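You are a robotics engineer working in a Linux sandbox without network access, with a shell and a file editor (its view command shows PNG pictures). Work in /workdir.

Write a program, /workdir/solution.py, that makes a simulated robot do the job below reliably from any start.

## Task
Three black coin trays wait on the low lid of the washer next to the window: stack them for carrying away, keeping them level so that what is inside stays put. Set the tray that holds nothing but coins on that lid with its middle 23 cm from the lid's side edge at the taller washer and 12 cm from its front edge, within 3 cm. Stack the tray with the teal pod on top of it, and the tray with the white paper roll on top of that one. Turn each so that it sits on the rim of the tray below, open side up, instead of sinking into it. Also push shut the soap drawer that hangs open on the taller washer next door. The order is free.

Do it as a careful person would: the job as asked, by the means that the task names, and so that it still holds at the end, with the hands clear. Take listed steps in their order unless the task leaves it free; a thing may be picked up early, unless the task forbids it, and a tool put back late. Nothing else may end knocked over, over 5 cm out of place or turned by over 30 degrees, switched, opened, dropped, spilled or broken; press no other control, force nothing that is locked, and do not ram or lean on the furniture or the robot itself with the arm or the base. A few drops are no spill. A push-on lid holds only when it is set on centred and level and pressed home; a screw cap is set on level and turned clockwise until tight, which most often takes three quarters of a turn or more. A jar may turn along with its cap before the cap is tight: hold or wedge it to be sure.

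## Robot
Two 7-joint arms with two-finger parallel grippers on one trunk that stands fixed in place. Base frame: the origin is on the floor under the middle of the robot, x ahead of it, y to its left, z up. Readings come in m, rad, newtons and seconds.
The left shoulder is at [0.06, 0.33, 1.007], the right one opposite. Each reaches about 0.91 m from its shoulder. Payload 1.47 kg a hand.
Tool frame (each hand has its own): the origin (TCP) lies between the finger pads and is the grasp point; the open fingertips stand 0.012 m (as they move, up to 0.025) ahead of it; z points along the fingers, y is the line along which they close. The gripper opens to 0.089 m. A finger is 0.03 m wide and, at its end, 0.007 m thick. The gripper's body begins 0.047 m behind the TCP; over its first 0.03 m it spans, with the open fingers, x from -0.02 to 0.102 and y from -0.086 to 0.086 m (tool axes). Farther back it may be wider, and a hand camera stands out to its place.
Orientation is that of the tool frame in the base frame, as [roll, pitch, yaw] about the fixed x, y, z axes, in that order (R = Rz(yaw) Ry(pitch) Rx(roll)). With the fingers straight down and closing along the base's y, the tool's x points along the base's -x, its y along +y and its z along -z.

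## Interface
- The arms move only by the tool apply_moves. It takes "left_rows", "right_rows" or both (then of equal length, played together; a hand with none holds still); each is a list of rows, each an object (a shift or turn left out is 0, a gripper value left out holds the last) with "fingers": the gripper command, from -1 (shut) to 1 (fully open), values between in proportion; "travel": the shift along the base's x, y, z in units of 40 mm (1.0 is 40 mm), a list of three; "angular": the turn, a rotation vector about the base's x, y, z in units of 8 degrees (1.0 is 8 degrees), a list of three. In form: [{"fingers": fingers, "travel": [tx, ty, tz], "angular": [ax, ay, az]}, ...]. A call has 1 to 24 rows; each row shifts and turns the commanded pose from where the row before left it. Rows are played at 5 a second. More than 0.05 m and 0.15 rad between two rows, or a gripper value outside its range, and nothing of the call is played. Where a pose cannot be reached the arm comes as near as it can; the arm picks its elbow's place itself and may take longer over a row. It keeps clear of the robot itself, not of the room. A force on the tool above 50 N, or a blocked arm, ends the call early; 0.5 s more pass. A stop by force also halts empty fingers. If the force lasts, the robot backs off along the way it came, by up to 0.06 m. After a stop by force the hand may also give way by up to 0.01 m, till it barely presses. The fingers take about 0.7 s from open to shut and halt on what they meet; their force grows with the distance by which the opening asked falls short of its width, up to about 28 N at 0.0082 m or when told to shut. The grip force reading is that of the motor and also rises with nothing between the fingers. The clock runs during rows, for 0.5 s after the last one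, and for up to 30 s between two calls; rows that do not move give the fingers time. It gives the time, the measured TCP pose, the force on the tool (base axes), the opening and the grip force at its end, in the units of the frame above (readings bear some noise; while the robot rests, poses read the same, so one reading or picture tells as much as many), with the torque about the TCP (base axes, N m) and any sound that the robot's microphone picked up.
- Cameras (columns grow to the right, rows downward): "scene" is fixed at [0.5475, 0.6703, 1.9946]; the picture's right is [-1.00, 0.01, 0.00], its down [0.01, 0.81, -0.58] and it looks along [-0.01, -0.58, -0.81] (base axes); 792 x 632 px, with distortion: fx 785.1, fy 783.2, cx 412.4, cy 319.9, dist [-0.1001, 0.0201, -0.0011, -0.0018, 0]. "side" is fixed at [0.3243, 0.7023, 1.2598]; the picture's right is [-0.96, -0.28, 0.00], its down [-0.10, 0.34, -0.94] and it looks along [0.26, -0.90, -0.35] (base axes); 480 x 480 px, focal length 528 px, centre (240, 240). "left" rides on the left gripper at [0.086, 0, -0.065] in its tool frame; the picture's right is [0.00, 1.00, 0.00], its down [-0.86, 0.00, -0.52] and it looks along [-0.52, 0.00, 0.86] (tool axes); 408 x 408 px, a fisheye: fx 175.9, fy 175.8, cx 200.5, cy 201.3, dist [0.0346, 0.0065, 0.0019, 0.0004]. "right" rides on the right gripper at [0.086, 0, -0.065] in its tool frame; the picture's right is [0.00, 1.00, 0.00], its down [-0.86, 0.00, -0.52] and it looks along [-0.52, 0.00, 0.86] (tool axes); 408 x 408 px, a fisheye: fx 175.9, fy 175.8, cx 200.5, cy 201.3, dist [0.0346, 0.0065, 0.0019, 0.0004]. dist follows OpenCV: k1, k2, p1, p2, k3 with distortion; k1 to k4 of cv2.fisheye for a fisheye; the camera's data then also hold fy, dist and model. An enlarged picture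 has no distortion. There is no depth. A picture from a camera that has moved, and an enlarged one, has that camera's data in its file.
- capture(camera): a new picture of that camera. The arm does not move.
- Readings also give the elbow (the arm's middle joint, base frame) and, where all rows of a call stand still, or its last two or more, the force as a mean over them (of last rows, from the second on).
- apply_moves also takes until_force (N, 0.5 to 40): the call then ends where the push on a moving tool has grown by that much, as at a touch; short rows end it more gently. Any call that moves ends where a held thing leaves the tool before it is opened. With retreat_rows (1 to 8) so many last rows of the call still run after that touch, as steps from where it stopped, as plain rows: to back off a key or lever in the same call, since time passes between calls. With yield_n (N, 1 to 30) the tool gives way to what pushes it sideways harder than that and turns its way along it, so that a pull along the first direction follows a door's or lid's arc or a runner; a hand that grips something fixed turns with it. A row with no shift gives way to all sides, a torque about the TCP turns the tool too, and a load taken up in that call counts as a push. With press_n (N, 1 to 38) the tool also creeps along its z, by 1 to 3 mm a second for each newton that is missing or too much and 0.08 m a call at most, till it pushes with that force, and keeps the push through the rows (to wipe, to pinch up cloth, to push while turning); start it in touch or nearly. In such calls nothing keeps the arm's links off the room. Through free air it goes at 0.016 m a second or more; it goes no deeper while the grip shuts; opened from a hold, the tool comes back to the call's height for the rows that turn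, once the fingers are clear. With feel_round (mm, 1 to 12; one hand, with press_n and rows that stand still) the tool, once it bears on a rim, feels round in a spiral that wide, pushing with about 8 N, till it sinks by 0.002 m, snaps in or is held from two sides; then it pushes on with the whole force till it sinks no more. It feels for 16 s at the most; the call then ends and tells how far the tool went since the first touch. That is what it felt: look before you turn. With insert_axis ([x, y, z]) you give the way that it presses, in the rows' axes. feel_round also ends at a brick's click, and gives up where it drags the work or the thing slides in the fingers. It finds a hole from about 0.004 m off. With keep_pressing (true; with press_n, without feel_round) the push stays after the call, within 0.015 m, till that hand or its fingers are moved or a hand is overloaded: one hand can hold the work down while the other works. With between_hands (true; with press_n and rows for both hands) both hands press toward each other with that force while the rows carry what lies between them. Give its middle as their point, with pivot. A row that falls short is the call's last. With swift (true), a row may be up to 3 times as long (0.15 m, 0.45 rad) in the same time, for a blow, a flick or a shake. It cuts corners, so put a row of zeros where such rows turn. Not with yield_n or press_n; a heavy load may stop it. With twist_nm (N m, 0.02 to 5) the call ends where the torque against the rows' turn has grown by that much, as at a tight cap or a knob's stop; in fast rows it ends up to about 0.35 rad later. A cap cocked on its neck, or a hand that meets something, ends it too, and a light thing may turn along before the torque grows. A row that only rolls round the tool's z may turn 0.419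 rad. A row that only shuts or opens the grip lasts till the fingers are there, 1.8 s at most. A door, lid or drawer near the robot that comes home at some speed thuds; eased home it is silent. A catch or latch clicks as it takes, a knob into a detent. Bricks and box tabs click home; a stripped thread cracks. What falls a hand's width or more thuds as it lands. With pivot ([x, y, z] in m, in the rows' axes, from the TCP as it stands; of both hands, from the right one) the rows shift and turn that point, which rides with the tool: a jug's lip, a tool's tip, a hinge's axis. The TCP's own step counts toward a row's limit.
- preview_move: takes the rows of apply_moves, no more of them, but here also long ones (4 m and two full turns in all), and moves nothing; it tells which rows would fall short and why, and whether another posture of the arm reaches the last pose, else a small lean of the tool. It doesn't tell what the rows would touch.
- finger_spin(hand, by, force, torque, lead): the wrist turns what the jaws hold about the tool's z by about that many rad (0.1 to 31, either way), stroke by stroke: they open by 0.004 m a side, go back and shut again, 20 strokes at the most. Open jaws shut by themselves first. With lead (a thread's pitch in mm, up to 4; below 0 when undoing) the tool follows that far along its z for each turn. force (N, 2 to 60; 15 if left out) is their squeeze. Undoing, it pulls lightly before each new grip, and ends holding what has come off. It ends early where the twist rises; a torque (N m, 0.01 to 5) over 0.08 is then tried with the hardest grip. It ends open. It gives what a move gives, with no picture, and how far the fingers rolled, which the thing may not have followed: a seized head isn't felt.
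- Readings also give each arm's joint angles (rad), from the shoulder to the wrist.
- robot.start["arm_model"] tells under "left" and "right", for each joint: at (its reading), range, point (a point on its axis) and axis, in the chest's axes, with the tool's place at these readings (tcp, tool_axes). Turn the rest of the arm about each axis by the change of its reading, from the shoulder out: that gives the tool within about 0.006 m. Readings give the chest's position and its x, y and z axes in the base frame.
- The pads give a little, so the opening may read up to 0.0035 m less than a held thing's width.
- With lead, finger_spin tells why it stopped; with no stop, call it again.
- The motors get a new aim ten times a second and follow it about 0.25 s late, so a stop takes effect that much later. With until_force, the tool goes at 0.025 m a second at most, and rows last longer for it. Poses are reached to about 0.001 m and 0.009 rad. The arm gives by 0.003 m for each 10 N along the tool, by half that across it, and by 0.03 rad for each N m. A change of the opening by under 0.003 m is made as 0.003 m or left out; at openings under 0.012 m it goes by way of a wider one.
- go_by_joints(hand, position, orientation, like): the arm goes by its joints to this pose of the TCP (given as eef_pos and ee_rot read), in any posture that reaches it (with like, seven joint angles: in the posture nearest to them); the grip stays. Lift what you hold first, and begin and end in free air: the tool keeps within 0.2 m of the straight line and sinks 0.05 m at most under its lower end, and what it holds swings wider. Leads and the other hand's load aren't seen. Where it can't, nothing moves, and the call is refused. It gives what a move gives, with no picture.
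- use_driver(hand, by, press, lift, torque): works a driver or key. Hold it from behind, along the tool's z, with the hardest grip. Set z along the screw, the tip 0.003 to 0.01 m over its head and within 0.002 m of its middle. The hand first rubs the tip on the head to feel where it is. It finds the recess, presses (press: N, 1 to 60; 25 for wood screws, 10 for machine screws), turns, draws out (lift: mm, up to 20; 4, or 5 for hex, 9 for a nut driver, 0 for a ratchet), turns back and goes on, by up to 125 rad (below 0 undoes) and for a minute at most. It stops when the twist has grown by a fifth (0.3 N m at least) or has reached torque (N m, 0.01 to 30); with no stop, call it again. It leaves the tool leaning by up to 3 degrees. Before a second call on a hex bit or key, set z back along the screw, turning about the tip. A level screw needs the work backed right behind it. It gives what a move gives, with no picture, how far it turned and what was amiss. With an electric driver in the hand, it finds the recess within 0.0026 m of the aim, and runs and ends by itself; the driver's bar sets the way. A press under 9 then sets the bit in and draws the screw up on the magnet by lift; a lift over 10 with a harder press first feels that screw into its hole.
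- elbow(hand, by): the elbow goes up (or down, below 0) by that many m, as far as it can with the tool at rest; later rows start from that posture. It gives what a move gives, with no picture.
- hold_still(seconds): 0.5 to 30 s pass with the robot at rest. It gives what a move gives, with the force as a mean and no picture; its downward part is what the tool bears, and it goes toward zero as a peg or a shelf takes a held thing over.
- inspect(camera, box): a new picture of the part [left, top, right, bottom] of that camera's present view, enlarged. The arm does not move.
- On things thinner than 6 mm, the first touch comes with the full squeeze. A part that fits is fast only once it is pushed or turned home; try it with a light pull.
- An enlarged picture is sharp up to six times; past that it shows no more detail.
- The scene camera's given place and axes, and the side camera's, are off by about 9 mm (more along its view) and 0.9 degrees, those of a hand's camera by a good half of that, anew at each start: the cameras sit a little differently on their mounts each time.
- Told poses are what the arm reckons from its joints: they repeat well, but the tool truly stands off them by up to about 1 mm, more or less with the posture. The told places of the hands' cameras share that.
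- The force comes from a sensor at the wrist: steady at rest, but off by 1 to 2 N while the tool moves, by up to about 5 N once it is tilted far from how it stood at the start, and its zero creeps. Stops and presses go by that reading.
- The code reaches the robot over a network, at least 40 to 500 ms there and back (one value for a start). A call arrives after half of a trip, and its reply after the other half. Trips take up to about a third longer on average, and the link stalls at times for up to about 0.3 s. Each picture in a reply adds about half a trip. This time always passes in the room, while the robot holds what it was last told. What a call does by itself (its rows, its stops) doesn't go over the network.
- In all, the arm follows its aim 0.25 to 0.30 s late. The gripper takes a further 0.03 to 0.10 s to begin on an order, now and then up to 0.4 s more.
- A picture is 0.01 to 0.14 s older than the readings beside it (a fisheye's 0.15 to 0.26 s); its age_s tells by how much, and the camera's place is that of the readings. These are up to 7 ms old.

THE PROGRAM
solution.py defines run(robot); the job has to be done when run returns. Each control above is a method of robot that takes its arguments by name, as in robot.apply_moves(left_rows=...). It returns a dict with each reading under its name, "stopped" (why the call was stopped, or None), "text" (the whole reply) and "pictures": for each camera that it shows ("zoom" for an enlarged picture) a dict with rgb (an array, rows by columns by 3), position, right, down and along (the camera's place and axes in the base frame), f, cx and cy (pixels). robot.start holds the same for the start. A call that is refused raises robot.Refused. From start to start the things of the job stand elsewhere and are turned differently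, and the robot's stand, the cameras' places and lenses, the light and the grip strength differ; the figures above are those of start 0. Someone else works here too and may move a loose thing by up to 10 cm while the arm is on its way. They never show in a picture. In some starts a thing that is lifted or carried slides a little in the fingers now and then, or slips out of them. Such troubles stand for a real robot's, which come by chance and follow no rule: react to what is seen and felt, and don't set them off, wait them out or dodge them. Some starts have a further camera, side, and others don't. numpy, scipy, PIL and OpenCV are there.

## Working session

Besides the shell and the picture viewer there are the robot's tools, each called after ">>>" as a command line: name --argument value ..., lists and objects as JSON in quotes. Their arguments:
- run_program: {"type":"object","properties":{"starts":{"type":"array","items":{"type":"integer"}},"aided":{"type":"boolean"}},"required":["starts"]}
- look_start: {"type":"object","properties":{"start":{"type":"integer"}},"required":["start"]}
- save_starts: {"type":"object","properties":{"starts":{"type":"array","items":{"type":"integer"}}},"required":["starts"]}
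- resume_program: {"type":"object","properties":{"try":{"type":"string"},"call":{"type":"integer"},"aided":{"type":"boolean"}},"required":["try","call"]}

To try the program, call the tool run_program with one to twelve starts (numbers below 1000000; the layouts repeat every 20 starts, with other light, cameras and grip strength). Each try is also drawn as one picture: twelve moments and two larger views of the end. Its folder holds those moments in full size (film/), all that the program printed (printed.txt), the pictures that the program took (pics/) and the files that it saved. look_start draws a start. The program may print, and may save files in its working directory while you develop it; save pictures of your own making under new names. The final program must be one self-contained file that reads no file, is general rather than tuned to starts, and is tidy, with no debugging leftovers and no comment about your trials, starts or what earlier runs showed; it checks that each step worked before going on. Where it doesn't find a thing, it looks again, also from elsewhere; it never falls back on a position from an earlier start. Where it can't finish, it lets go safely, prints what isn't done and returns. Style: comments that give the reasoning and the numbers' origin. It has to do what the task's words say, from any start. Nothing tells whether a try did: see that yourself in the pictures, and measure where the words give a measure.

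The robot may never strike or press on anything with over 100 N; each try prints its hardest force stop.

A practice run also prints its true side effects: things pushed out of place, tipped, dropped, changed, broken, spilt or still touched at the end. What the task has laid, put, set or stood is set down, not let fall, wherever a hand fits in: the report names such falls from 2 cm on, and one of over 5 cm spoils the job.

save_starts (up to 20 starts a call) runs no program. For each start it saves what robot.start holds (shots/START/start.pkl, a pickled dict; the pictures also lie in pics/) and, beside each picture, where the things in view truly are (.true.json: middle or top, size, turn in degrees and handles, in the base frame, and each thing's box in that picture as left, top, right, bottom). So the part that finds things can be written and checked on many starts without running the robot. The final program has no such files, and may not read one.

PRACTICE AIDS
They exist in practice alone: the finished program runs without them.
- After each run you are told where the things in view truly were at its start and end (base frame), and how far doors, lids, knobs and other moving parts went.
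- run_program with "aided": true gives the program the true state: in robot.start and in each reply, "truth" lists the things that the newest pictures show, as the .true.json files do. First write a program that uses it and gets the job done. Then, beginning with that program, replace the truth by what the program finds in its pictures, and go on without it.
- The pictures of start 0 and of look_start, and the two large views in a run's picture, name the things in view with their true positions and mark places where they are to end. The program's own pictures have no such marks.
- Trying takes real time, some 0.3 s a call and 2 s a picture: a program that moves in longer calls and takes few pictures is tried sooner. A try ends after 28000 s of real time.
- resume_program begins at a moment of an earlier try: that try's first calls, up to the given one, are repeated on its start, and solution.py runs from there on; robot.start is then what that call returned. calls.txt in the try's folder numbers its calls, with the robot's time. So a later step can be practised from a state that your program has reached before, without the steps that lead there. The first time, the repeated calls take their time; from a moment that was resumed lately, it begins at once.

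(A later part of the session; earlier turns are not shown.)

>>> run_program --starts '[1010,1011,1012,1013,1014,1015,1016,1017,1018,1019]'

```text
start 1010: the program ran to its end; ended at 254 s after 127 calls; force stops 0; side effects: none; picture: runs/015_start1010/film.png
truly, at the start (base frame, m): washer 1 coin tray middle [0.61, -0.348, 0.933], turned -135.0 degrees; washer 4 lid top [0.41, -0.566, 0.905], turned -135.0 degrees; washer 2 coin tray middle [0.396, -0.566, 0.933], turned -135.0 degrees; washer 3 coin tray middle [0.29, -0.672, 0.933], turned -135.0 degrees; washer 3 soap drawer middle [0.575, -0.14, 0.794], slid to 0.1 (shut 0.0, open 0.15); detergent pod middle [0.417, -0.587, 0.92], turned -135.0 degrees; dollar coin middle [0.378, -0.525, 0.91], turned -28.0 degrees; quarter middle [0.397, -0.545, 0.91], turned 127.0 degrees; quarter middle [0.355, -0.547, 0.91], turned -102.0 degrees; quarter middle [0.376, -0.566, 0.91], turned -115.0 degrees; dollar coin middle [0.395, -0.587, 0.91], turned -81.0 degrees; washer 4 stop key middle [0.518, -0.68, 0.971], slid to -0.0 (shut 0.0, open 0.003); washer 4 start key middle [0.553, -0.645, 0.971], slid to -0.0 (shut 0.0, open 0.003); ticket roll middle [0.29, -0.672, 0.939], turned -135.0 degrees; dollar coin middle [0.272, -0.63, 0.91], turned -50.0 degrees; quarter middle [0.331, -0.69, 0.91], turned 76.0 degrees
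truly, at the end (base frame, m): washer 1 coin tray middle [0.473, -0.474, 0.933], turned -135.0 degrees; washer 4 lid top [0.41, -0.566, 0.905], turned -135.0 degrees; washer 2 coin tray middle [0.472, -0.477, 0.989], turned -45.0 degrees; washer 3 coin tray middle [0.473, -0.477, 1.045], turned -135.0 degrees; washer 3 soap drawer middle [0.646, -0.211, 0.794], slid to -0.0 (shut 0.0, open 0.15); quarter middle [0.432, -0.458, 1.022], turned 75.0 degrees; dollar coin middle [0.455, -0.433, 1.022], turned -49.0 degrees; ticket roll middle [0.474, -0.473, 1.051], turned -133.0 degrees; quarter middle [0.453, -0.477, 1.022], turned -77.0 degrees; quarter middle [0.476, -0.454, 1.022], turned 22.0 degrees; quarter middle [0.451, -0.476, 0.966], turned -143.0 degrees; quarter middle [0.494, -0.516, 1.022], turned -150.0 degrees; quarter middle [0.516, -0.494, 1.022], turned 77.0 degrees; detergent pod middle [0.493, -0.456, 0.976], turned -45.0 degrees; quarter middle [0.473, -0.498, 0.966], turned -25.0 degrees; dollar coin middle [0.493, -0.478, 0.966], turned 9.0 degrees
truly, parts that move: washer 3 soap drawer slides from 0 (shut) to 150 (open) mm: 100 at the start, 0 to 100 on the way, -0 at the end; washer 4 stop key slides from 0 (shut) to 3 (open) mm: -0 at the start, -0 to -0 on the way, -0 at the end; washer 4 start key slides from 0 (shut) to 3 (open) mm: -0 at the start, -0 to -0 on the way, -0 at the end; washer 4 cold key slides from 0 (shut) to 3 (open) mm: -0 at the start, -0 to -0 on the way, -0 at the end; washer 3 stop key slides from 0 (shut) to 3 (open) mm: -0 at the start, -0 to -0 on the way, -0 at the end; washer 3 start key slides from 0 (shut) to 3 (open) mm: -0 at the start, -0 to -0 on the way, -0 at the end; washer 3 rinse key slides from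 0 (shut) to 3 (open) mm: -0 at the start, -0 to -0 on the way, -0 at the end; washer 3 door turns from 0 (shut) to 112 (open) degrees: 0 at the start, 0 to 0 on the way, 0 at the end
Looking again: another tray has been moved.
Looking again: the roll tray slipped out of the fingers.
Done.

start 1011: the program ran to its end; ended at 182 s after 104 calls; force stops 0; side effects: none; picture: runs/015_start1011/film.png
truly, at the start (base frame, m): washer 1 coin tray middle [0.669, 0.065, 0.933], turned -90.0 degrees; washer 4 lid top [0.69, -0.211, 0.905], turned -90.0 degrees; washer 2 coin tray middle [0.68, -0.22, 0.933], turned -90.0 degrees; washer 3 coin tray middle [0.68, -0.37, 0.933], turned -90.0 degrees; washer 3 soap drawer middle [0.506, 0.207, 0.794], slid to 0.1 (shut 0.0, open 0.15); dollar coin middle [0.627, 0.08, 0.91], turned -108.0 degrees; quarter middle [0.627, 0.05, 0.91], turned -108.0 degrees; washer 3 stop key middle [0.557, 0.335, 0.934], slid to -0.0 (shut 0.0, open 0.003); quarter middle [0.655, 0.081, 0.91], turned 62.0 degrees; quarter middle [0.655, 0.049, 0.91], turned 57.0 degrees; dollar coin middle [0.638, -0.204, 0.91], turned 17.0 degrees; quarter middle [0.638, -0.236, 0.91], turned -57.0 degrees; quarter middle [0.683, 0.08, 0.91], turned -80.0 degrees; washer 3 start key middle [0.557, 0.385, 0.934], slid to -0.0 (shut 0.0, open 0.003); dollar coin middle [0.683, 0.049, 0.91], turned 104.0 degrees; quarter middle [0.666, -0.205, 0.91], turned 172.0 degrees
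truly, at the end (base frame, m): washer 1 coin tray middle [0.671, -0.099, 0.933], turned -90.0 degrees; washer 4 lid top [0.69, -0.211, 0.905], turned -90.0 degrees; washer 2 coin tray middle [0.672, -0.098, 0.989], turned 0.0 degrees; washer 3 coin tray middle [0.672, -0.098, 1.045], turned -91.0 degrees; washer 3 soap drawer middle [0.606, 0.207, 0.794], slid to -0.0 (shut 0.0, open 0.15); washer 3 hot key middle [0.561, 0.612, 0.959], slid to -0.0 (shut 0.0, open 0.003); washer 3 warm key middle [0.561, 0.578, 0.959], slid to -0.0 (shut 0.0, open 0.003); washer 3 cold key middle [0.561, 0.544, 0.959], slid to -0.0 (shut 0.0, open 0.003); washer 3 normal key middle [0.556, 0.612, 0.927], slid to -0.0 (shut 0.0, open 0.003); washer 3 gentle key middle [0.556, 0.578, 0.927], slid to -0.0 (shut 0.0, open 0.003); washer 3 quick key middle [0.556, 0.544, 0.927], slid to -0.0 (shut 0.0, open 0.003); washer 3 rinse key middle [0.556, 0.51, 0.927], slid to -0.0 (shut 0.0, open 0.003); washer 3 vault lock middle [0.59, 0.725, 0.93], turned to 0.0 degrees (shut 0.0, open 90.0); quarter middle [0.63, -0.114, 1.022], turned 119.0 degrees; washer 3 start key middle [0.557, 0.385, 0.934], slid to -0.0 (shut 0.0, open 0.003); dollar coin middle [0.63, -0.081, 1.022], turned -6.0 degrees
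truly, parts that move: washer 3 soap drawer slides from 0 (shut) to 150 (open) mm: 100 at the start, -0 to 100 on the way, -0 at the end; washer 3 stop key slides from 0 (shut) to 3 (open) mm: -0 at the start, -0 to -0 on the way, -0 at the end; washer 3 start key slides from 0 (shut) to 3 (open) mm: -0 at the start, -0 to -0 on the way, -0 at the end; washer 3 hot key slides from 0 (shut) to 3 (open) mm: -0 at the start, -0 to -0 on the way, -0 at the end; washer 3 warm key slides from 0 (shut) to 3 (open) mm: -0 at the start, -0 to -0 on the way, -0 at the end; washer 3 cold key slides from 0 (shut) to 3 (open) mm: -0 at the start, -0 to -0 on the way, -0 at the end; washer 3 normal key slides from 0 (shut) to 3 (open) mm: -0 at the start, -0 to -0 on the way, -0 at the end; washer 3 gentle key slides from 0 (shut) to 3 (open) mm: -0 at the start, -0 to -0 on the way, -0 at the end
Looking again: the pod tray slipped out of the fingers.
Done.

start 1012: the program ran to its end; ended at 159 s after 88 calls; force stops 0; side effects: none; picture: runs/015_start1012/film.png
truly, at the start (base frame, m): washer 1 coin tray middle [0.493, -0.456, 0.933], turned -135.0 degrees; washer 4 lid top [0.339, -0.637, 0.905], turned -135.0 degrees; washer 2 coin tray middle [0.325, -0.636, 0.933], turned -135.0 degrees; washer 3 coin tray middle [0.219, -0.742, 0.933], turned -135.0 degrees; washer 3 soap drawer middle [0.505, -0.211, 0.794], slid to 0.1 (shut 0.0, open 0.15); quarter middle [0.453, -0.437, 0.91], turned -153.0 degrees; quarter middle [0.472, -0.458, 0.91], turned 12.0 degrees; dollar coin middle [0.474, -0.415, 0.91], turned -153.0 degrees; dollar coin middle [0.492, -0.477, 0.91], turned 59.0 degrees; quarter middle [0.494, -0.435, 0.91], turned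 17.0 degrees; quarter middle [0.514, -0.455, 0.91], turned -125.0 degrees; dollar coin middle [0.307, -0.595, 0.91], turned -28.0 degrees; quarter middle [0.326, -0.616, 0.91], turned 127.0 degrees; washer 4 cold key middle [0.598, -0.606, 0.996], slid to -0.0 (shut 0.0, open 0.003); quarter middle [0.347, -0.635, 0.91], turned 102.0 degrees; quarter middle [0.284, -0.618, 0.91], turned -102.0 degrees
truly, at the end (base frame, m): washer 1 coin tray middle [0.403, -0.545, 0.933], turned -135.0 degrees; washer 4 lid top [0.339, -0.637, 0.905], turned -135.0 degrees; washer 2 coin tray middle [0.407, -0.542, 0.989], turned 135.0 degrees; washer 3 coin tray middle [0.406, -0.544, 1.045], turned -135.0 degrees; washer 3 soap drawer middle [0.575, -0.282, 0.794], slid to -0.0 (shut 0.0, open 0.15); quarter middle [0.364, -0.526, 1.022], turned 74.0 degrees; ticket roll middle [0.406, -0.544, 1.051], turned -135.0 degrees; quarter middle [0.425, -0.501, 0.966], turned 168.0 degrees; quarter middle [0.406, -0.522, 0.966], turned 155.0 degrees; dollar coin middle [0.385, -0.54, 0.966], turned -171.0 degrees; quarter middle [0.424, -0.585, 1.022], turned -151.0 degrees; dollar coin middle [0.448, -0.524, 0.966], turned -118.0 degrees; quarter middle [0.427, -0.543, 0.966], turned 37.0 degrees; dollar coin middle [0.385, -0.504, 0.91], turned -153.0 degrees; quarter middle [0.363, -0.526, 0.91], turned -154.0 degrees; dollar coin middle [0.402, -0.566, 0.91], turned 58.0 degrees
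truly, parts that move: washer 3 soap drawer slides from 0 (shut) to 150 (open) mm: 100 at the start, -0 to 100 on the way, -0 at the end; washer 4 cold key slides from 0 (shut) to 3 (open) mm: -0 at the start, -0 to -0 on the way, -0 at the end; washer 4 warm key slides from 0 (shut) to 3 (open) mm: -0 at the start, -0 to -0 on the way, -0 at the end; washer 4 hot key slides from 0 (shut) to 3 (open) mm: -0 at the start, -0 to -0 on the way, -0 at the end; washer 4 soap drawer slides from 0 (shut) to 150 (open) mm: 0 at the start, 0 to 0 on the way, 0 at the end; washer 3 stop key slides from 0 (shut) to 3 (open) mm: -0 at the start, -0 to -0 on the way, -0 at the end; washer 3 start key slides from 0 (shut) to 3 (open) mm: -0 at the start, -0 to -0 on the way, -0 at the end; washer 3 rinse key slides from 0 (shut) to 3 (open) mm: -0 at the start, -0 to -0 on the way, -0 at the end
Done.

start 1013: the program ran to its end; ended at 156 s after 87 calls; force stops 0; side effects: none; picture: runs/015_start1013/film.png
truly, at the start (base frame, m): washer 1 coin tray middle [0.675, 0.047, 0.933], turned -90.0 degrees; washer 4 lid top [0.69, -0.211, 0.905], turned -90.0 degrees; washer 2 coin tray middle [0.68, -0.22, 0.933], turned -90.0 degrees; washer 3 coin tray middle [0.68, -0.37, 0.933], turned -90.0 degrees; washer 3 soap drawer middle [0.506, 0.207, 0.794], slid to 0.1 (shut 0.0, open 0.15); dollar coin middle [0.633, 0.062, 0.91], turned -108.0 degrees; quarter middle [0.633, 0.032, 0.91], turned -108.0 degrees; washer 3 stop key middle [0.557, 0.335, 0.934], slid to -0.0 (shut 0.0, open 0.003); quarter middle [0.661, 0.063, 0.91], turned 62.0 degrees; quarter middle [0.661, 0.031, 0.91], turned 57.0 degrees; quarter middle [0.689, 0.062, 0.91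], turned -80.0 degrees; washer 3 start key middle [0.557, 0.385, 0.934], slid to -0.0 (shut 0.0, open 0.003); dollar coin middle [0.689, 0.031, 0.91], turned 104.0 degrees
truly, at the end (base frame, m): washer 1 coin tray middle [0.67, -0.1, 0.933], turned -90.0 degrees; washer 4 lid top [0.69, -0.211, 0.905], turned -90.0 degrees; washer 2 coin tray middle [0.668, -0.1, 0.989], turned 0.0 degrees; washer 3 coin tray middle [0.668, -0.099, 1.045], turned -90.0 degrees; washer 3 soap drawer middle [0.606, 0.207, 0.794], slid to -0.0 (shut 0.0, open 0.15); washer 3 hot key middle [0.561, 0.612, 0.959], slid to -0.0 (shut 0.0, open 0.003); washer 3 warm key middle [0.561, 0.578, 0.959], slid to -0.0 (shut 0.0, open 0.003); washer 3 cold key middle [0.561, 0.544, 0.959], slid to -0.0 (shut 0.0, open 0.003); washer 3 normal key middle [0.556, 0.612, 0.927], slid to -0.0 (shut 0.0, open 0.003); washer 3 gentle key middle [0.556, 0.578, 0.927], slid to -0.0 (shut 0.0, open 0.003); washer 3 quick key middle [0.556, 0.544, 0.927], slid to -0.0 (shut 0.0, open 0.003); washer 3 rinse key middle [0.556, 0.51, 0.927], slid to -0.0 (shut 0.0, open 0.003); washer 3 vault lock middle [0.59, 0.725, 0.93], turned to 0.0 degrees (shut 0.0, open 90.0); quarter middle [0.626, -0.115, 1.022], turned 120.0 degrees; washer 3 start key middle [0.557, 0.385, 0.934], slid to -0.0 (shut 0.0, open 0.003); dollar coin middle [0.626, -0.083, 1.022], turned -5.0 degrees
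truly, parts that move: washer 3 soap drawer slides from 0 (shut) to 150 (open) mm: 100 at the start, -0 to 100 on the way, -0 at the end; washer 3 stop key slides from 0 (shut) to 3 (open) mm: -0 at the start, -0 to -0 on the way, -0 at the end; washer 3 start key slides from 0 (shut) to 3 (open) mm: -0 at the start, -0 to -0 on the way, -0 at the end; washer 3 hot key slides from 0 (shut) to 3 (open) mm: -0 at the start, -0 to -0 on the way, -0 at the end; washer 3 warm key slides from 0 (shut) to 3 (open) mm: -0 at the start, -0 to -0 on the way, -0 at the end; washer 3 cold key slides from 0 (shut) to 3 (open) mm: -0 at the start, -0 to -0 on the way, -0 at the end; washer 3 normal key slides from 0 (shut) to 3 (open) mm: -0 at the start, -0 to -0 on the way, -0 at the end; washer 3 gentle key slides from 0 (shut) to 3 (open) mm: -0 at the start, -0 to -0 on the way, -0 at the end
Done.

start 1014: the program ran to its end; ended at 164 s after 86 calls; force stops 0; side effects: none; picture: runs/015_start1014/film.png
truly, at the start (base frame, m): washer 1 coin tray middle [0.663, 0.046, 0.933], turned -90.0 degrees; washer 4 lid top [0.69, -0.211, 0.905], turned -90.0 degrees; washer 2 coin tray middle [0.68, -0.22, 0.933], turned -90.0 degrees; washer 3 coin tray middle [0.68, -0.37, 0.933], turned -90.0 degrees; washer 3 soap drawer middle [0.506, 0.207, 0.794], slid to 0.1 (shut 0.0, open 0.15); quarter middle [0.621, 0.031, 0.91], turned -108.0 degrees; washer 3 stop key middle [0.557, 0.335, 0.934], slid to -0.0 (shut 0.0, open 0.003); quarter middle [0.649, 0.03, 0.91], turned 57.0 degrees; quarter middle [0.677, 0.061, 0.91], turned -80.0 degrees; washer 3 start key middle [0.557, 0.385, 0.934], slid to -0.0 (shut 0.0, open 0.003); dollar coin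 middle [0.677, 0.03, 0.91], turned 104.0 degrees
truly, at the end (base frame, m): washer 1 coin tray middle [0.67, -0.101, 0.933], turned -90.0 degrees; washer 4 lid top [0.69, -0.211, 0.905], turned -90.0 degrees; washer 2 coin tray middle [0.67, -0.102, 0.989], turned -1.0 degrees; washer 3 coin tray middle [0.671, -0.1, 1.045], turned -90.0 degrees; washer 3 soap drawer middle [0.606, 0.207, 0.794], slid to -0.0 (shut 0.0, open 0.15); washer 3 hot key middle [0.561, 0.612, 0.959], slid to -0.0 (shut 0.0, open 0.003); washer 3 warm key middle [0.561, 0.578, 0.959], slid to -0.0 (shut 0.0, open 0.003); washer 3 cold key middle [0.561, 0.544, 0.959], slid to -0.0 (shut 0.0, open 0.003); washer 3 normal key middle [0.556, 0.612, 0.927], slid to -0.0 (shut 0.0, open 0.003); washer 3 gentle key middle [0.556, 0.578, 0.927], slid to -0.0 (shut 0.0, open 0.003); washer 3 quick key middle [0.556, 0.544, 0.927], slid to -0.0 (shut 0.0, open 0.003); washer 3 rinse key middle [0.556, 0.51, 0.927], slid to -0.0 (shut 0.0, open 0.003); washer 3 vault lock middle [0.59, 0.725, 0.93], turned to 0.0 degrees (shut 0.0, open 90.0); quarter middle [0.629, -0.115, 1.022], turned 119.0 degrees; washer 3 start key middle [0.557, 0.385, 0.934], slid to -0.0 (shut 0.0, open 0.003)
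truly, parts that move: washer 3 soap drawer slides from 0 (shut) to 150 (open) mm: 100 at the start, -0 to 100 on the way, -0 at the end; washer 3 stop key slides from 0 (shut) to 3 (open) mm: -0 at the start, -0 to -0 on the way, -0 at the end; washer 3 start key slides from 0 (shut) to 3 (open) mm: -0 at the start, -0 to -0 on the way, -0 at the end; washer 3 hot key slides from 0 (shut) to 3 (open) mm: -0 at the start, -0 to -0 on the way, -0 at the end; washer 3 warm key slides from 0 (shut) to 3 (open) mm: -0 at the start, -0 to -0 on the way, -0 at the end; washer 3 cold key slides from 0 (shut) to 3 (open) mm: -0 at the start, -0 to -0 on the way, -0 at the end; washer 3 normal key slides from 0 (shut) to 3 (open) mm: -0 at the start, -0 to -0 on the way, -0 at the end; washer 3 gentle key slides from 0 (shut) to 3 (open) mm: -0 at the start, -0 to -0 on the way, -0 at the end
Done.

start 1015: the program ran to its end; ended at 223 s after 129 calls; force stops 0; side effects: none; picture: runs/015_start1015/film.png
truly, at the start (base frame, m): washer 1 coin tray middle [0.501, -0.448, 0.933], turned -135.0 degrees; washer 4 lid top [0.339, -0.637, 0.905], turned -135.0 degrees; washer 2 coin tray middle [0.325, -0.636, 0.933], turned -135.0 degrees; washer 3 coin tray middle [0.219, -0.742, 0.933], turned -135.0 degrees; washer 3 soap drawer middle [0.505, -0.211, 0.794], slid to 0.1 (shut 0.0, open 0.15); quarter middle [0.479, -0.45, 0.91], turned 12.0 degrees; quarter middle [0.502, -0.427, 0.91], turned 17.0 degrees; dollar coin middle [0.499, -0.469, 0.91], turned 59.0 degrees; quarter middle [0.522, -0.447, 0.91], turned -125.0 degrees; washer 3 stop key middle [0.631, -0.157, 0.934], slid to -0.0 (shut 0.0, open 0.003); quarter middle [0.326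, -0.616, 0.91], turned 127.0 degrees; quarter middle [0.284, -0.618, 0.91], turned -102.0 degrees; washer 4 cold key middle [0.598, -0.606, 0.996], slid to -0.0 (shut 0.0, open 0.003); washer 4 warm key middle [0.622, -0.582, 0.996], slid to -0.0 (shut 0.0, open 0.003); quarter middle [0.305, -0.637, 0.91], turned -115.0 degrees; washer 4 hot key middle [0.646, -0.558, 0.996], slid to -0.0 (shut 0.0, open 0.003)
truly, at the end (base frame, m): washer 1 coin tray middle [0.403, -0.544, 0.933], turned -135.0 degrees; washer 4 lid top [0.339, -0.637, 0.905], turned -135.0 degrees; washer 2 coin tray middle [0.404, -0.544, 0.989], turned 135.0 degrees; washer 3 coin tray middle [0.405, -0.543, 1.045], turned -135.0 degrees; washer 3 soap drawer middle [0.575, -0.282, 0.794], slid to -0.0 (shut 0.0, open 0.15); quarter middle [0.363, -0.524, 1.022], turned 74.0 degrees; ticket roll middle [0.404, -0.542, 1.051], turned -135.0 degrees; quarter middle [0.423, -0.503, 0.966], turned 168.0 degrees; quarter middle [0.404, -0.523, 0.966], turned 155.0 degrees; quarter middle [0.444, -0.563, 1.022], turned 75.0 degrees; dollar coin middle [0.383, -0.542, 0.966], turned -171.0 degrees; quarter middle [0.423, -0.584, 1.022], turned -151.0 degrees; detergent pod middle [0.383, -0.565, 0.976], turned 135.0 degrees; dollar coin middle [0.445, -0.526, 0.966], turned -118.0 degrees; quarter middle [0.425, -0.545, 0.966], turned 37.0 degrees; quarter middle [0.405, -0.565, 0.966], turned 11.0 degrees
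truly, parts that move: washer 3 soap drawer slides from 0 (shut) to 150 (open) mm: 100 at the start, 0 to 100 on the way, -0 at the end; washer 3 stop key slides from 0 (shut) to 3 (open) mm: -0 at the start, -0 to -0 on the way, -0 at the end; washer 4 cold key slides from 0 (shut) to 3 (open) mm: -0 at the start, -0 to -0 on the way, -0 at the end; washer 4 warm key slides from 0 (shut) to 3 (open) mm: -0 at the start, -0 to -0 on the way, -0 at the end; washer 4 hot key slides from 0 (shut) to 3 (open) mm: -0 at the start, -0 to -0 on the way, -0 at the end; washer 3 start key slides from 0 (shut) to 3 (open) mm: -0 at the start, -0 to -0 on the way, -0 at the end; washer 4 stop key slides from 0 (shut) to 3 (open) mm: -0 at the start, -0 to -0 on the way, -0 at the end; washer 4 start key slides from 0 (shut) to 3 (open) mm: -0 at the start, -0 to -0 on the way, -0 at the end
Looking again: the coins tray did not touch down where it should.
Looking again: the roll tray slipped out of the fingers.
Done.

start 1016: the program ran to its end; ended at 188 s after 86 calls; force stops 0; side effects: none; picture: runs/015_start1016/film.png
truly, at the start (base frame, m): washer 1 coin tray middle [0.711, 0.15, 0.933], turned -90.0 degrees; washer 4 lid top [0.74, -0.111, 0.905], turned -90.0 degrees; washer 2 coin tray middle [0.73, -0.12, 0.933], turned -90.0 degrees; washer 3 coin tray middle [0.73, -0.27, 0.933], turned -90.0 degrees; washer 3 soap drawer middle [0.556, 0.307, 0.794], slid to 0.1 (shut 0.0, open 0.15)
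truly, at the end (base frame, m): washer 1 coin tray middle [0.719, -0.002, 0.933], turned -110.0 degrees; washer 4 lid top [0.74, -0.111, 0.905], turned -90.0 degrees; washer 2 coin tray middle [0.718, -0.002, 0.989], turned -20.0 degrees; washer 3 coin tray middle [0.719, -0.001, 1.045], turned -110.0 degrees; washer 3 soap drawer middle [0.656, 0.307, 0.794], slid to -0.0 (shut 0.0, open 0.15); sliding window middle [0.214, -0.62, 1.423], slid to 0.0 (shut 0.0, open 0.55); washer 3 cold key middle [0.611, 0.644, 0.959], slid to -0.0 (shut 0.0, open 0.003); washer 3 warm key middle [0.611, 0.678, 0.959], slid to -0.0 (shut 0.0, open 0.003); washer 3 hot key middle [0.611, 0.712, 0.959], slid to -0.0 (shut 0.0, open 0.003); washer 3 rinse key middle [0.606, 0.61, 0.927], slid to -0.0 (shut 0.0, open 0.003); washer 3 quick key middle [0.606, 0.644, 0.927], slid to -0.0 (shut 0.0, open 0.003); washer 3 gentle key middle [0.606, 0.678, 0.927], slid to -0.0 (shut 0.0, open 0.003); washer 3 start key middle [0.607, 0.485, 0.934], slid to -0.0 (shut 0.0, open 0.003); washer 3 normal key middle [0.606, 0.712, 0.927], slid to -0.0 (shut 0.0, open 0.003); washer 3 stop key middle [0.607, 0.435, 0.934], slid to -0.0 (shut 0.0, open 0.003)
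truly, parts that move: washer 3 soap drawer slides from 0 (shut) to 150 (open) mm: 100 at the start, -0 to 100 on the way, -0 at the end; washer 3 cold key slides from 0 (shut) to 3 (open) mm: -0 at the start, -0 to -0 on the way, -0 at the end; washer 3 warm key slides from 0 (shut) to 3 (open) mm: -0 at the start, -0 to -0 on the way, -0 at the end; washer 3 hot key slides from 0 (shut) to 3 (open) mm: -0 at the start, -0 to -0 on the way, -0 at the end; washer 3 rinse key slides from 0 (shut) to 3 (open) mm: -0 at the start, -0 to -0 on the way, -0 at the end; washer 3 quick key slides from 0 (shut) to 3 (open) mm: -0 at the start, -0 to -0 on the way, -0 at the end; washer 3 gentle key slides from 0 (shut) to 3 (open) mm: -0 at the start, -0 to -0 on the way, -0 at the end; washer 3 start key slides from 0 (shut) to 3 (open) mm: -0 at the start, -0 to -0 on the way, -0 at the end
Done.

start 1017: the program ran to its end; ended at 173 s after 87 calls; force stops 0; side effects: none; picture: runs/015_start1017/film.png
truly, at the start (base frame, m): washer 1 coin tray middle [0.736, 0.172, 0.933], turned -90.0 degrees; washer 4 lid top [0.74, -0.111, 0.905], turned -90.0 degrees; washer 2 coin tray middle [0.73, -0.12, 0.933], turned -90.0 degrees; washer 3 coin tray middle [0.73, -0.27, 0.933], turned -90.0 degrees; washer 3 soap drawer middle [0.556, 0.307, 0.794], slid to 0.1 (shut 0.0, open 0.15); quarter middle [0.688, -0.136, 0.91], turned -57.0 degrees
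truly, at the end (base frame, m): washer 1 coin tray middle [0.721, -0.001, 0.933], turned -110.0 degrees; washer 4 lid top [0.74, -0.111, 0.905], turned -90.0 degrees; washer 2 coin tray middle [0.72, -0.002, 0.989], turned -20.0 degrees; washer 3 coin tray middle [0.72, -0.001, 1.045], turned -110.0 degrees; washer 3 soap drawer middle [0.656, 0.307, 0.794], slid to -0.0 (shut 0.0, open 0.15); sliding window middle [0.214, -0.62, 1.423], slid to 0.0 (shut 0.0, open 0.55); washer 3 cold key middle [0.611, 0.644, 0.959], slid to -0.0 (shut 0.0, open 0.003); washer 3 warm key middle [0.611, 0.678, 0.959], slid to -0.0 (shut 0.0, open 0.003); washer 3 hot key middle [0.611, 0.712, 0.959], slid to -0.0 (shut 0.0, open 0.003); washer 3 rinse key middle [0.606, 0.61, 0.927], slid to -0.0 (shut 0.0, open 0.003); washer 3 quick key middle [0.606, 0.644, 0.927], slid to -0.0 (shut 0.0, open 0.003); washer 3 gentle key middle [0.606, 0.678, 0.927], slid to -0.0 (shut 0.0, open 0.003); washer 3 start key middle [0.607, 0.485, 0.934], slid to -0.0 (shut 0.0, open 0.003); washer 3 normal key middle [0.606, 0.712, 0.927], slid to -0.0 (shut 0.0, open 0.003); washer 3 stop key middle [0.607, 0.435, 0.934], slid to -0.0 (shut 0.0, open 0.003)
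truly, parts that move: washer 3 soap drawer slides from 0 (shut) to 150 (open) mm: 100 at the start, -0 to 100 on the way, -0 at the end; washer 3 cold key slides from 0 (shut) to 3 (open) mm: -0 at the start, -0 to -0 on the way, -0 at the end; washer 3 warm key slides from 0 (shut) to 3 (open) mm: -0 at the start, -0 to -0 on the way, -0 at the end; washer 3 hot key slides from 0 (shut) to 3 (open) mm: -0 at the start, -0 to -0 on the way, -0 at the end; washer 3 rinse key slides from 0 (shut) to 3 (open) mm: -0 at the start, -0 to -0 on the way, -0 at the end; washer 3 quick key slides from 0 (shut) to 3 (open) mm: -0 at the start, -0 to -0 on the way, -0 at the end; washer 3 gentle key slides from 0 (shut) to 3 (open) mm: -0 at the start, -0 to -0 on the way, -0 at the end; washer 3 start key slides from 0 (shut) to 3 (open) mm: -0 at the start, -0 to -0 on the way, -0 at the end
Done.

start 1018: the program ran to its end; ended at 175 s after 86 calls; force stops 0; side effects: none; picture: runs/015_start1018/film.png
truly, at the start (base frame, m): washer 1 coin tray middle [0.713, 0.144, 0.933], turned -90.0 degrees; washer 4 lid top [0.74, -0.111, 0.905], turned -90.0 degrees; washer 2 coin tray middle [0.73, -0.12, 0.933], turned -90.0 degrees; washer 3 coin tray middle [0.73, -0.27, 0.933], turned -90.0 degrees; washer 3 soap drawer middle [0.556, 0.307, 0.794], slid to 0.1 (shut 0.0, open 0.15); dollar coin middle [0.671, 0.159, 0.91], turned -108.0 degrees; quarter middle [0.671, 0.129, 0.91], turned -108.0 degrees; quarter middle [0.699, 0.16, 0.91], turned 62.0 degrees; quarter middle [0.699, 0.128, 0.91], turned 57.0 degrees; washer 3 stop key middle [0.607, 0.435, 0.934], slid to -0.0 (shut 0.0, open 0.003); quarter middle [0.688, -0.136, 0.91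], turned -57.0 degrees; quarter middle [0.727, 0.159, 0.91], turned -80.0 degrees; dollar coin middle [0.688, -0.104, 0.91], turned 17.0 degrees; dollar coin middle [0.727, 0.128, 0.91], turned 104.0 degrees
truly, at the end (base frame, m): washer 1 coin tray middle [0.719, 0.0, 0.933], turned -110.0 degrees; washer 4 lid top [0.74, -0.111, 0.905], turned -90.0 degrees; washer 2 coin tray middle [0.722, 0.001, 0.989], turned -20.0 degrees; washer 3 coin tray middle [0.719, 0.0, 1.045], turned -110.0 degrees; washer 3 soap drawer middle [0.656, 0.307, 0.794], slid to -0.0 (shut 0.0, open 0.15); sliding window middle [0.214, -0.62, 1.423], slid to 0.0 (shut 0.0, open 0.55); washer 3 cold key middle [0.611, 0.644, 0.959], slid to -0.0 (shut 0.0, open 0.003); washer 3 warm key middle [0.611, 0.678, 0.959], slid to -0.0 (shut 0.0, open 0.003); washer 3 hot key middle [0.611, 0.712, 0.959], slid to -0.0 (shut 0.0, open 0.003); washer 3 rinse key middle [0.606, 0.61, 0.927], slid to -0.0 (shut 0.0, open 0.003); washer 3 quick key middle [0.606, 0.644, 0.927], slid to -0.0 (shut 0.0, open 0.003); washer 3 gentle key middle [0.606, 0.678, 0.927], slid to -0.0 (shut 0.0, open 0.003); washer 3 start key middle [0.607, 0.485, 0.934], slid to -0.0 (shut 0.0, open 0.003); washer 3 normal key middle [0.606, 0.712, 0.927], slid to -0.0 (shut 0.0, open 0.003); washer 3 stop key middle [0.607, 0.435, 0.934], slid to -0.0 (shut 0.0, open 0.003)
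truly, parts that move: washer 3 soap drawer slides from 0 (shut) to 150 (open) mm: 100 at the start, 0 to 100 on the way, -0 at the end; washer 3 stop key slides from 0 (shut) to 3 (open) mm: -0 at the start, -0 to -0 on the way, -0 at the end; washer 3 cold key slides from 0 (shut) to 3 (open) mm: -0 at the start, -0 to -0 on the way, -0 at the end; washer 3 warm key slides from 0 (shut) to 3 (open) mm: -0 at the start, -0 to -0 on the way, -0 at the end; washer 3 hot key slides from 0 (shut) to 3 (open) mm: -0 at the start, -0 to -0 on the way, -0 at the end; washer 3 rinse key slides from 0 (shut) to 3 (open) mm: -0 at the start, -0 to -0 on the way, -0 at the end; washer 3 quick key slides from 0 (shut) to 3 (open) mm: -0 at the start, -0 to -0 on the way, -0 at the end; washer 3 gentle key slides from 0 (shut) to 3 (open) mm: -0 at the start, -0 to -0 on the way, -0 at the end
Done.

start 1019: the program ran to its end; ended at 176 s after 96 calls; force stops 0; side effects: none; picture: runs/015_start1019/film.png
truly, at the start (base frame, m): washer 1 coin tray middle [0.749, 0.174, 0.933], turned -90.0 degrees; washer 4 lid top [0.74, -0.111, 0.905], turned -90.0 degrees; washer 2 coin tray middle [0.73, -0.12, 0.933], turned -90.0 degrees; washer 3 coin tray middle [0.73, -0.27, 0.933], turned -90.0 degrees; washer 3 soap drawer middle [0.556, 0.307, 0.794], slid to 0.1 (shut 0.0, open 0.15); dollar coin middle [0.688, -0.104, 0.91], turned 17.0 degrees; quarter middle [0.688, -0.136, 0.91], turned -57.0 degrees; quarter middle [0.716, -0.105, 0.91], turned 172.0 degrees; quarter middle [0.716, -0.135, 0.91], turned -70.0 degrees; dollar coin middle [0.688, -0.254, 0.91], turned -5.0 degrees; washer 3 stop key middle [0.607, 0.435, 0.934], slid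 to -0.0 (shut 0.0, open 0.003); dollar coin middle [0.707, 0.189, 0.91], turned -108.0 degrees; quarter middle [0.688, -0.286, 0.91], turned 120.0 degrees; quarter middle [0.707, 0.159, 0.91], turned -108.0 degrees; quarter middle [0.744, -0.104, 0.91], turned 147.0 degrees; dollar coin middle [0.744, -0.136, 0.91], turned -36.0 degrees
truly, at the end (base frame, m): washer 1 coin tray middle [0.72, 0.001, 0.933], turned -110.0 degrees; washer 4 lid top [0.74, -0.111, 0.905], turned -90.0 degrees; washer 2 coin tray middle [0.722, -0.001, 0.989], turned -20.0 degrees; washer 3 coin tray middle [0.72, -0.002, 1.045], turned -111.0 degrees; washer 3 soap drawer middle [0.656, 0.307, 0.794], slid to -0.0 (shut 0.0, open 0.15); sliding window middle [0.214, -0.62, 1.423], slid to 0.0 (shut 0.0, open 0.55); washer 3 stop key middle [0.607, 0.435, 0.934], slid to -0.0 (shut 0.0, open 0.003)
truly, parts that move: washer 3 soap drawer slides from 0 (shut) to 150 (open) mm: 100 at the start, 0 to 100 on the way, -0 at the end; washer 3 stop key slides from 0 (shut) to 3 (open) mm: -0 at the start, -0 to -0 on the way, -0 at the end; washer 3 cold key slides from 0 (shut) to 3 (open) mm: -0 at the start, -0 to -0 on the way, -0 at the end; washer 3 warm key slides from 0 (shut) to 3 (open) mm: -0 at the start, -0 to -0 on the way, -0 at the end; washer 3 hot key slides from 0 (shut) to 3 (open) mm: -0 at the start, -0 to -0 on the way, -0 at the end; washer 3 rinse key slides from 0 (shut) to 3 (open) mm: -0 at the start, -0 to -0 on the way, -0 at the end; washer 3 quick key slides from 0 (shut) to 3 (open) mm: -0 at the start, -0 to -0 on the way, -0 at the end; washer 3 gentle key slides from 0 (shut) to 3 (open) mm: -0 at the start, -0 to -0 on the way, -0 at the end
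Done.
```

View /workdir/runs/014_start1000/film.png

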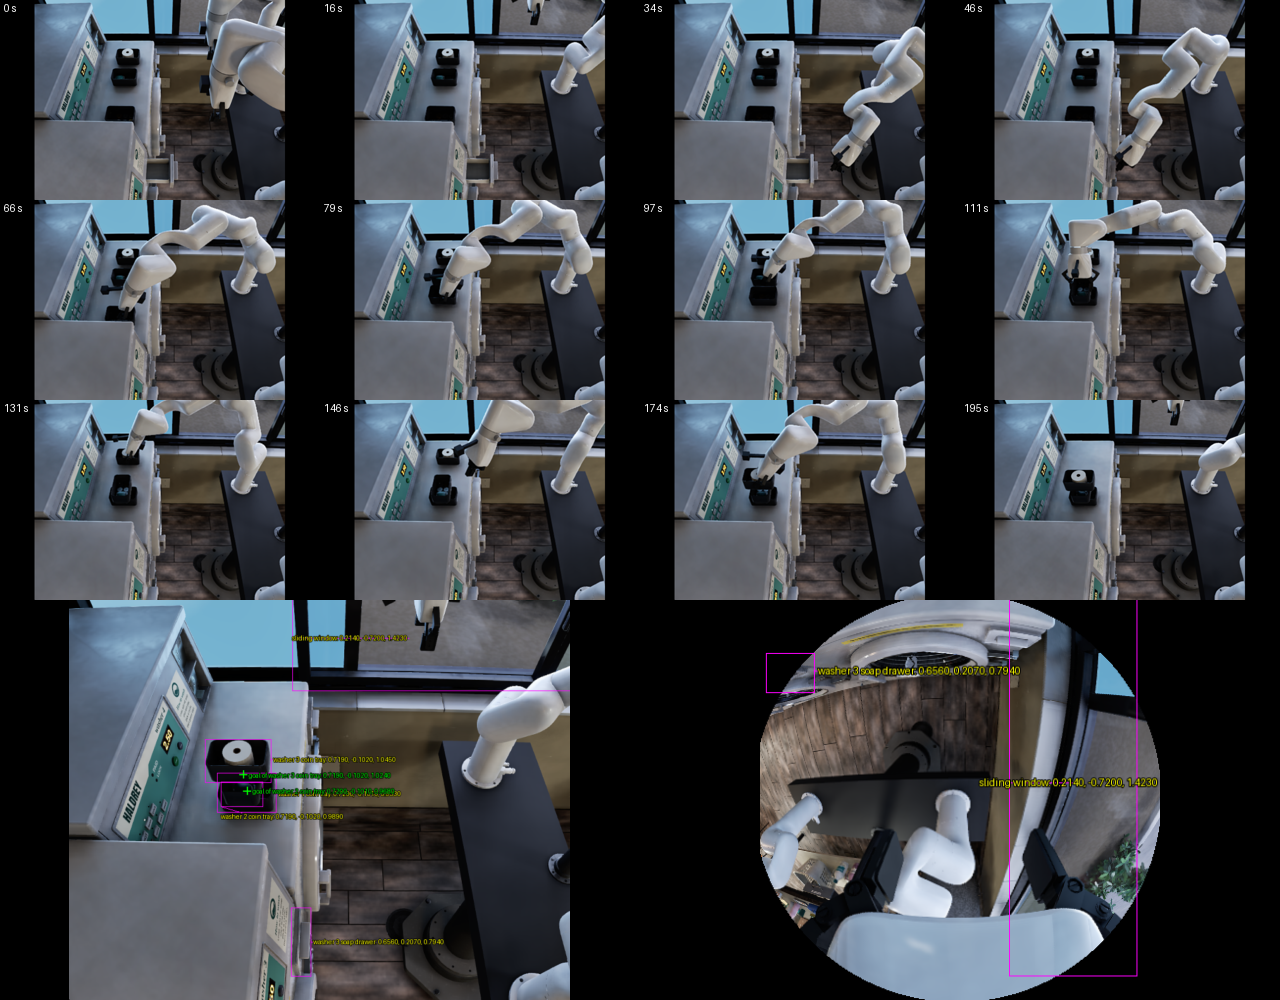

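View /workdir/runs/015_start1010/film.png

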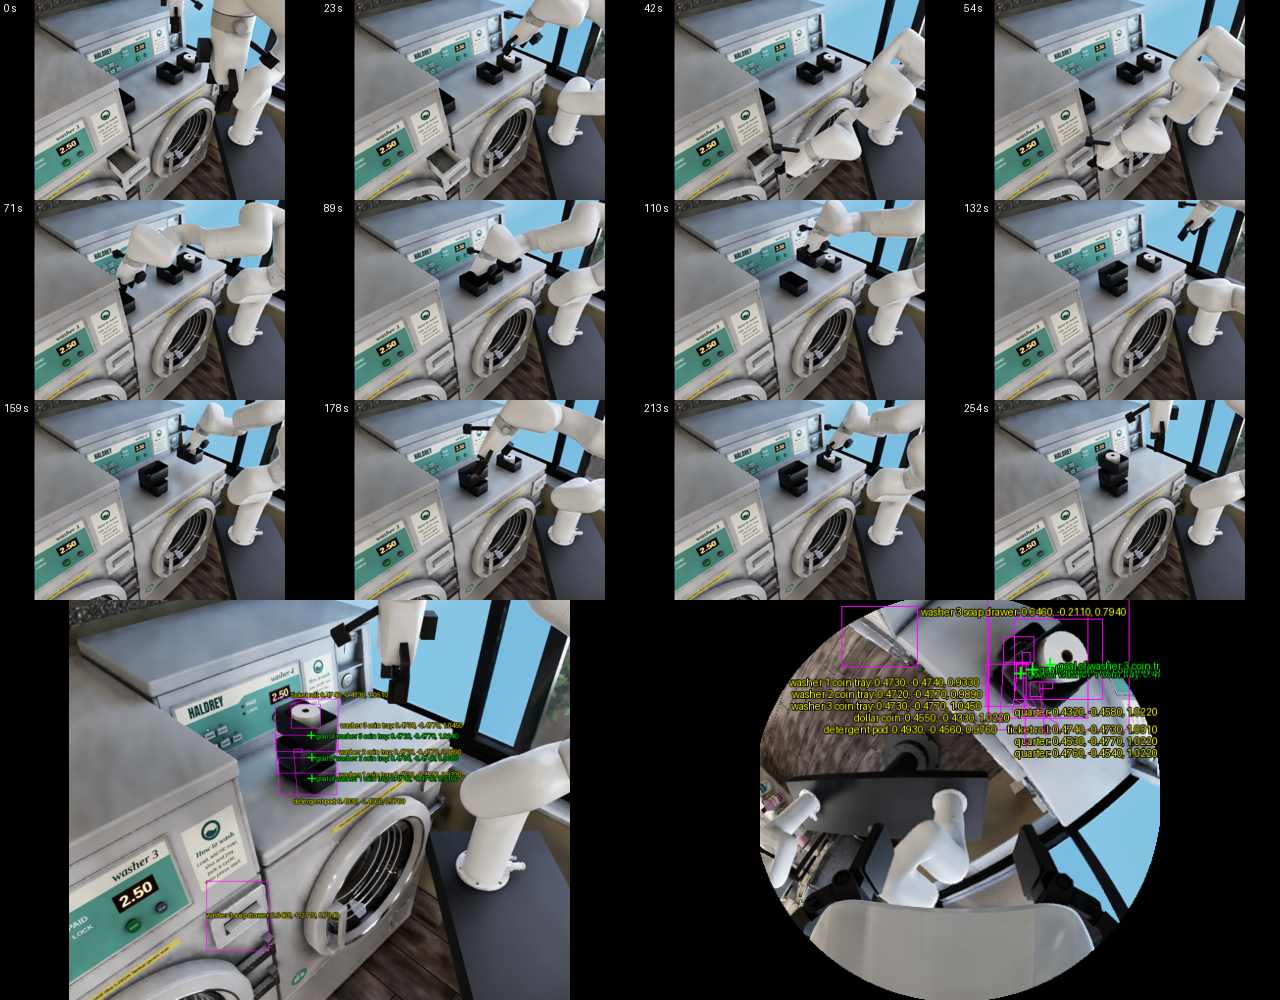

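```bash
cd /workdir && ls runs/015_start1015/pics | grep -v json | head -14 | tr '\n' ' '; echo; sed -n 26,48p runs/015_start1015/calls.txt | tr '\n' ';'; echo; ls runs/015_start1010/pics | grep -v json | head -16 | tr '\n' ' '; md5sum solution.py runs/015_start1019/solution.py runs/014_start1000/solution.py
```

```text
000_left.png 000_right.png 000_scene.png 000_side.png 008_right.png 011_right.png 013_right.png 037_right.png 041_right.png 045_right.png 047_right.png 060_right.png 062_right.png 065_right.png 
26 64.0 s apply_moves;27 67.0 s apply_moves;28 67.1 s capture;29 68.7 s apply_moves;30 71.6 s apply_moves;31 71.7 s capture;32 73.4 s apply_moves;33 75.0 s apply_moves;34 75.1 s capture;35 78.0 s apply_moves;36 78.1 s capture;37 79.8 s apply_moves;38 81.2 s apply_moves;39 82.4 s apply_moves;40 83.8 s apply_moves;41 86.6 s apply_moves;42 87.6 s apply_moves;43 89.0 s apply_moves;44 90.6 s apply_moves;45 93.0 s apply_moves;46 93.1 s capture;47 95.6 s apply_moves;48 95.6 s capture;
000_left.png 000_right.png 000_scene.png 000_side.png 008_right.png 011_right.png 013_right.png 039_right.png 043_right.png 047_right.png 050_right.png 058_right.png 062_right.png 066_right.png 070_right.png 072_right.png a7100918a6ced267e7c933d0327435ac  solution.py
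a7100918a6ced267e7c933d0327435ac  runs/015_start1019/solution.py
a7100918a6ced267e7c933d0327435ac  runs/014_start1000/solution.py
```

```bash
cd /workdir && md5sum solution.py && wc -l solution.py && python3 -c "import ast;ast.parse(open('solution.py').read());print('parses')" && grep -nE "open\(|pickle|truth|imread|imwrite|\.save\(" solution.py; echo done
```

```text
a7100918a6ced267e7c933d0327435ac  solution.py
1125 solution.py
parses
done
```

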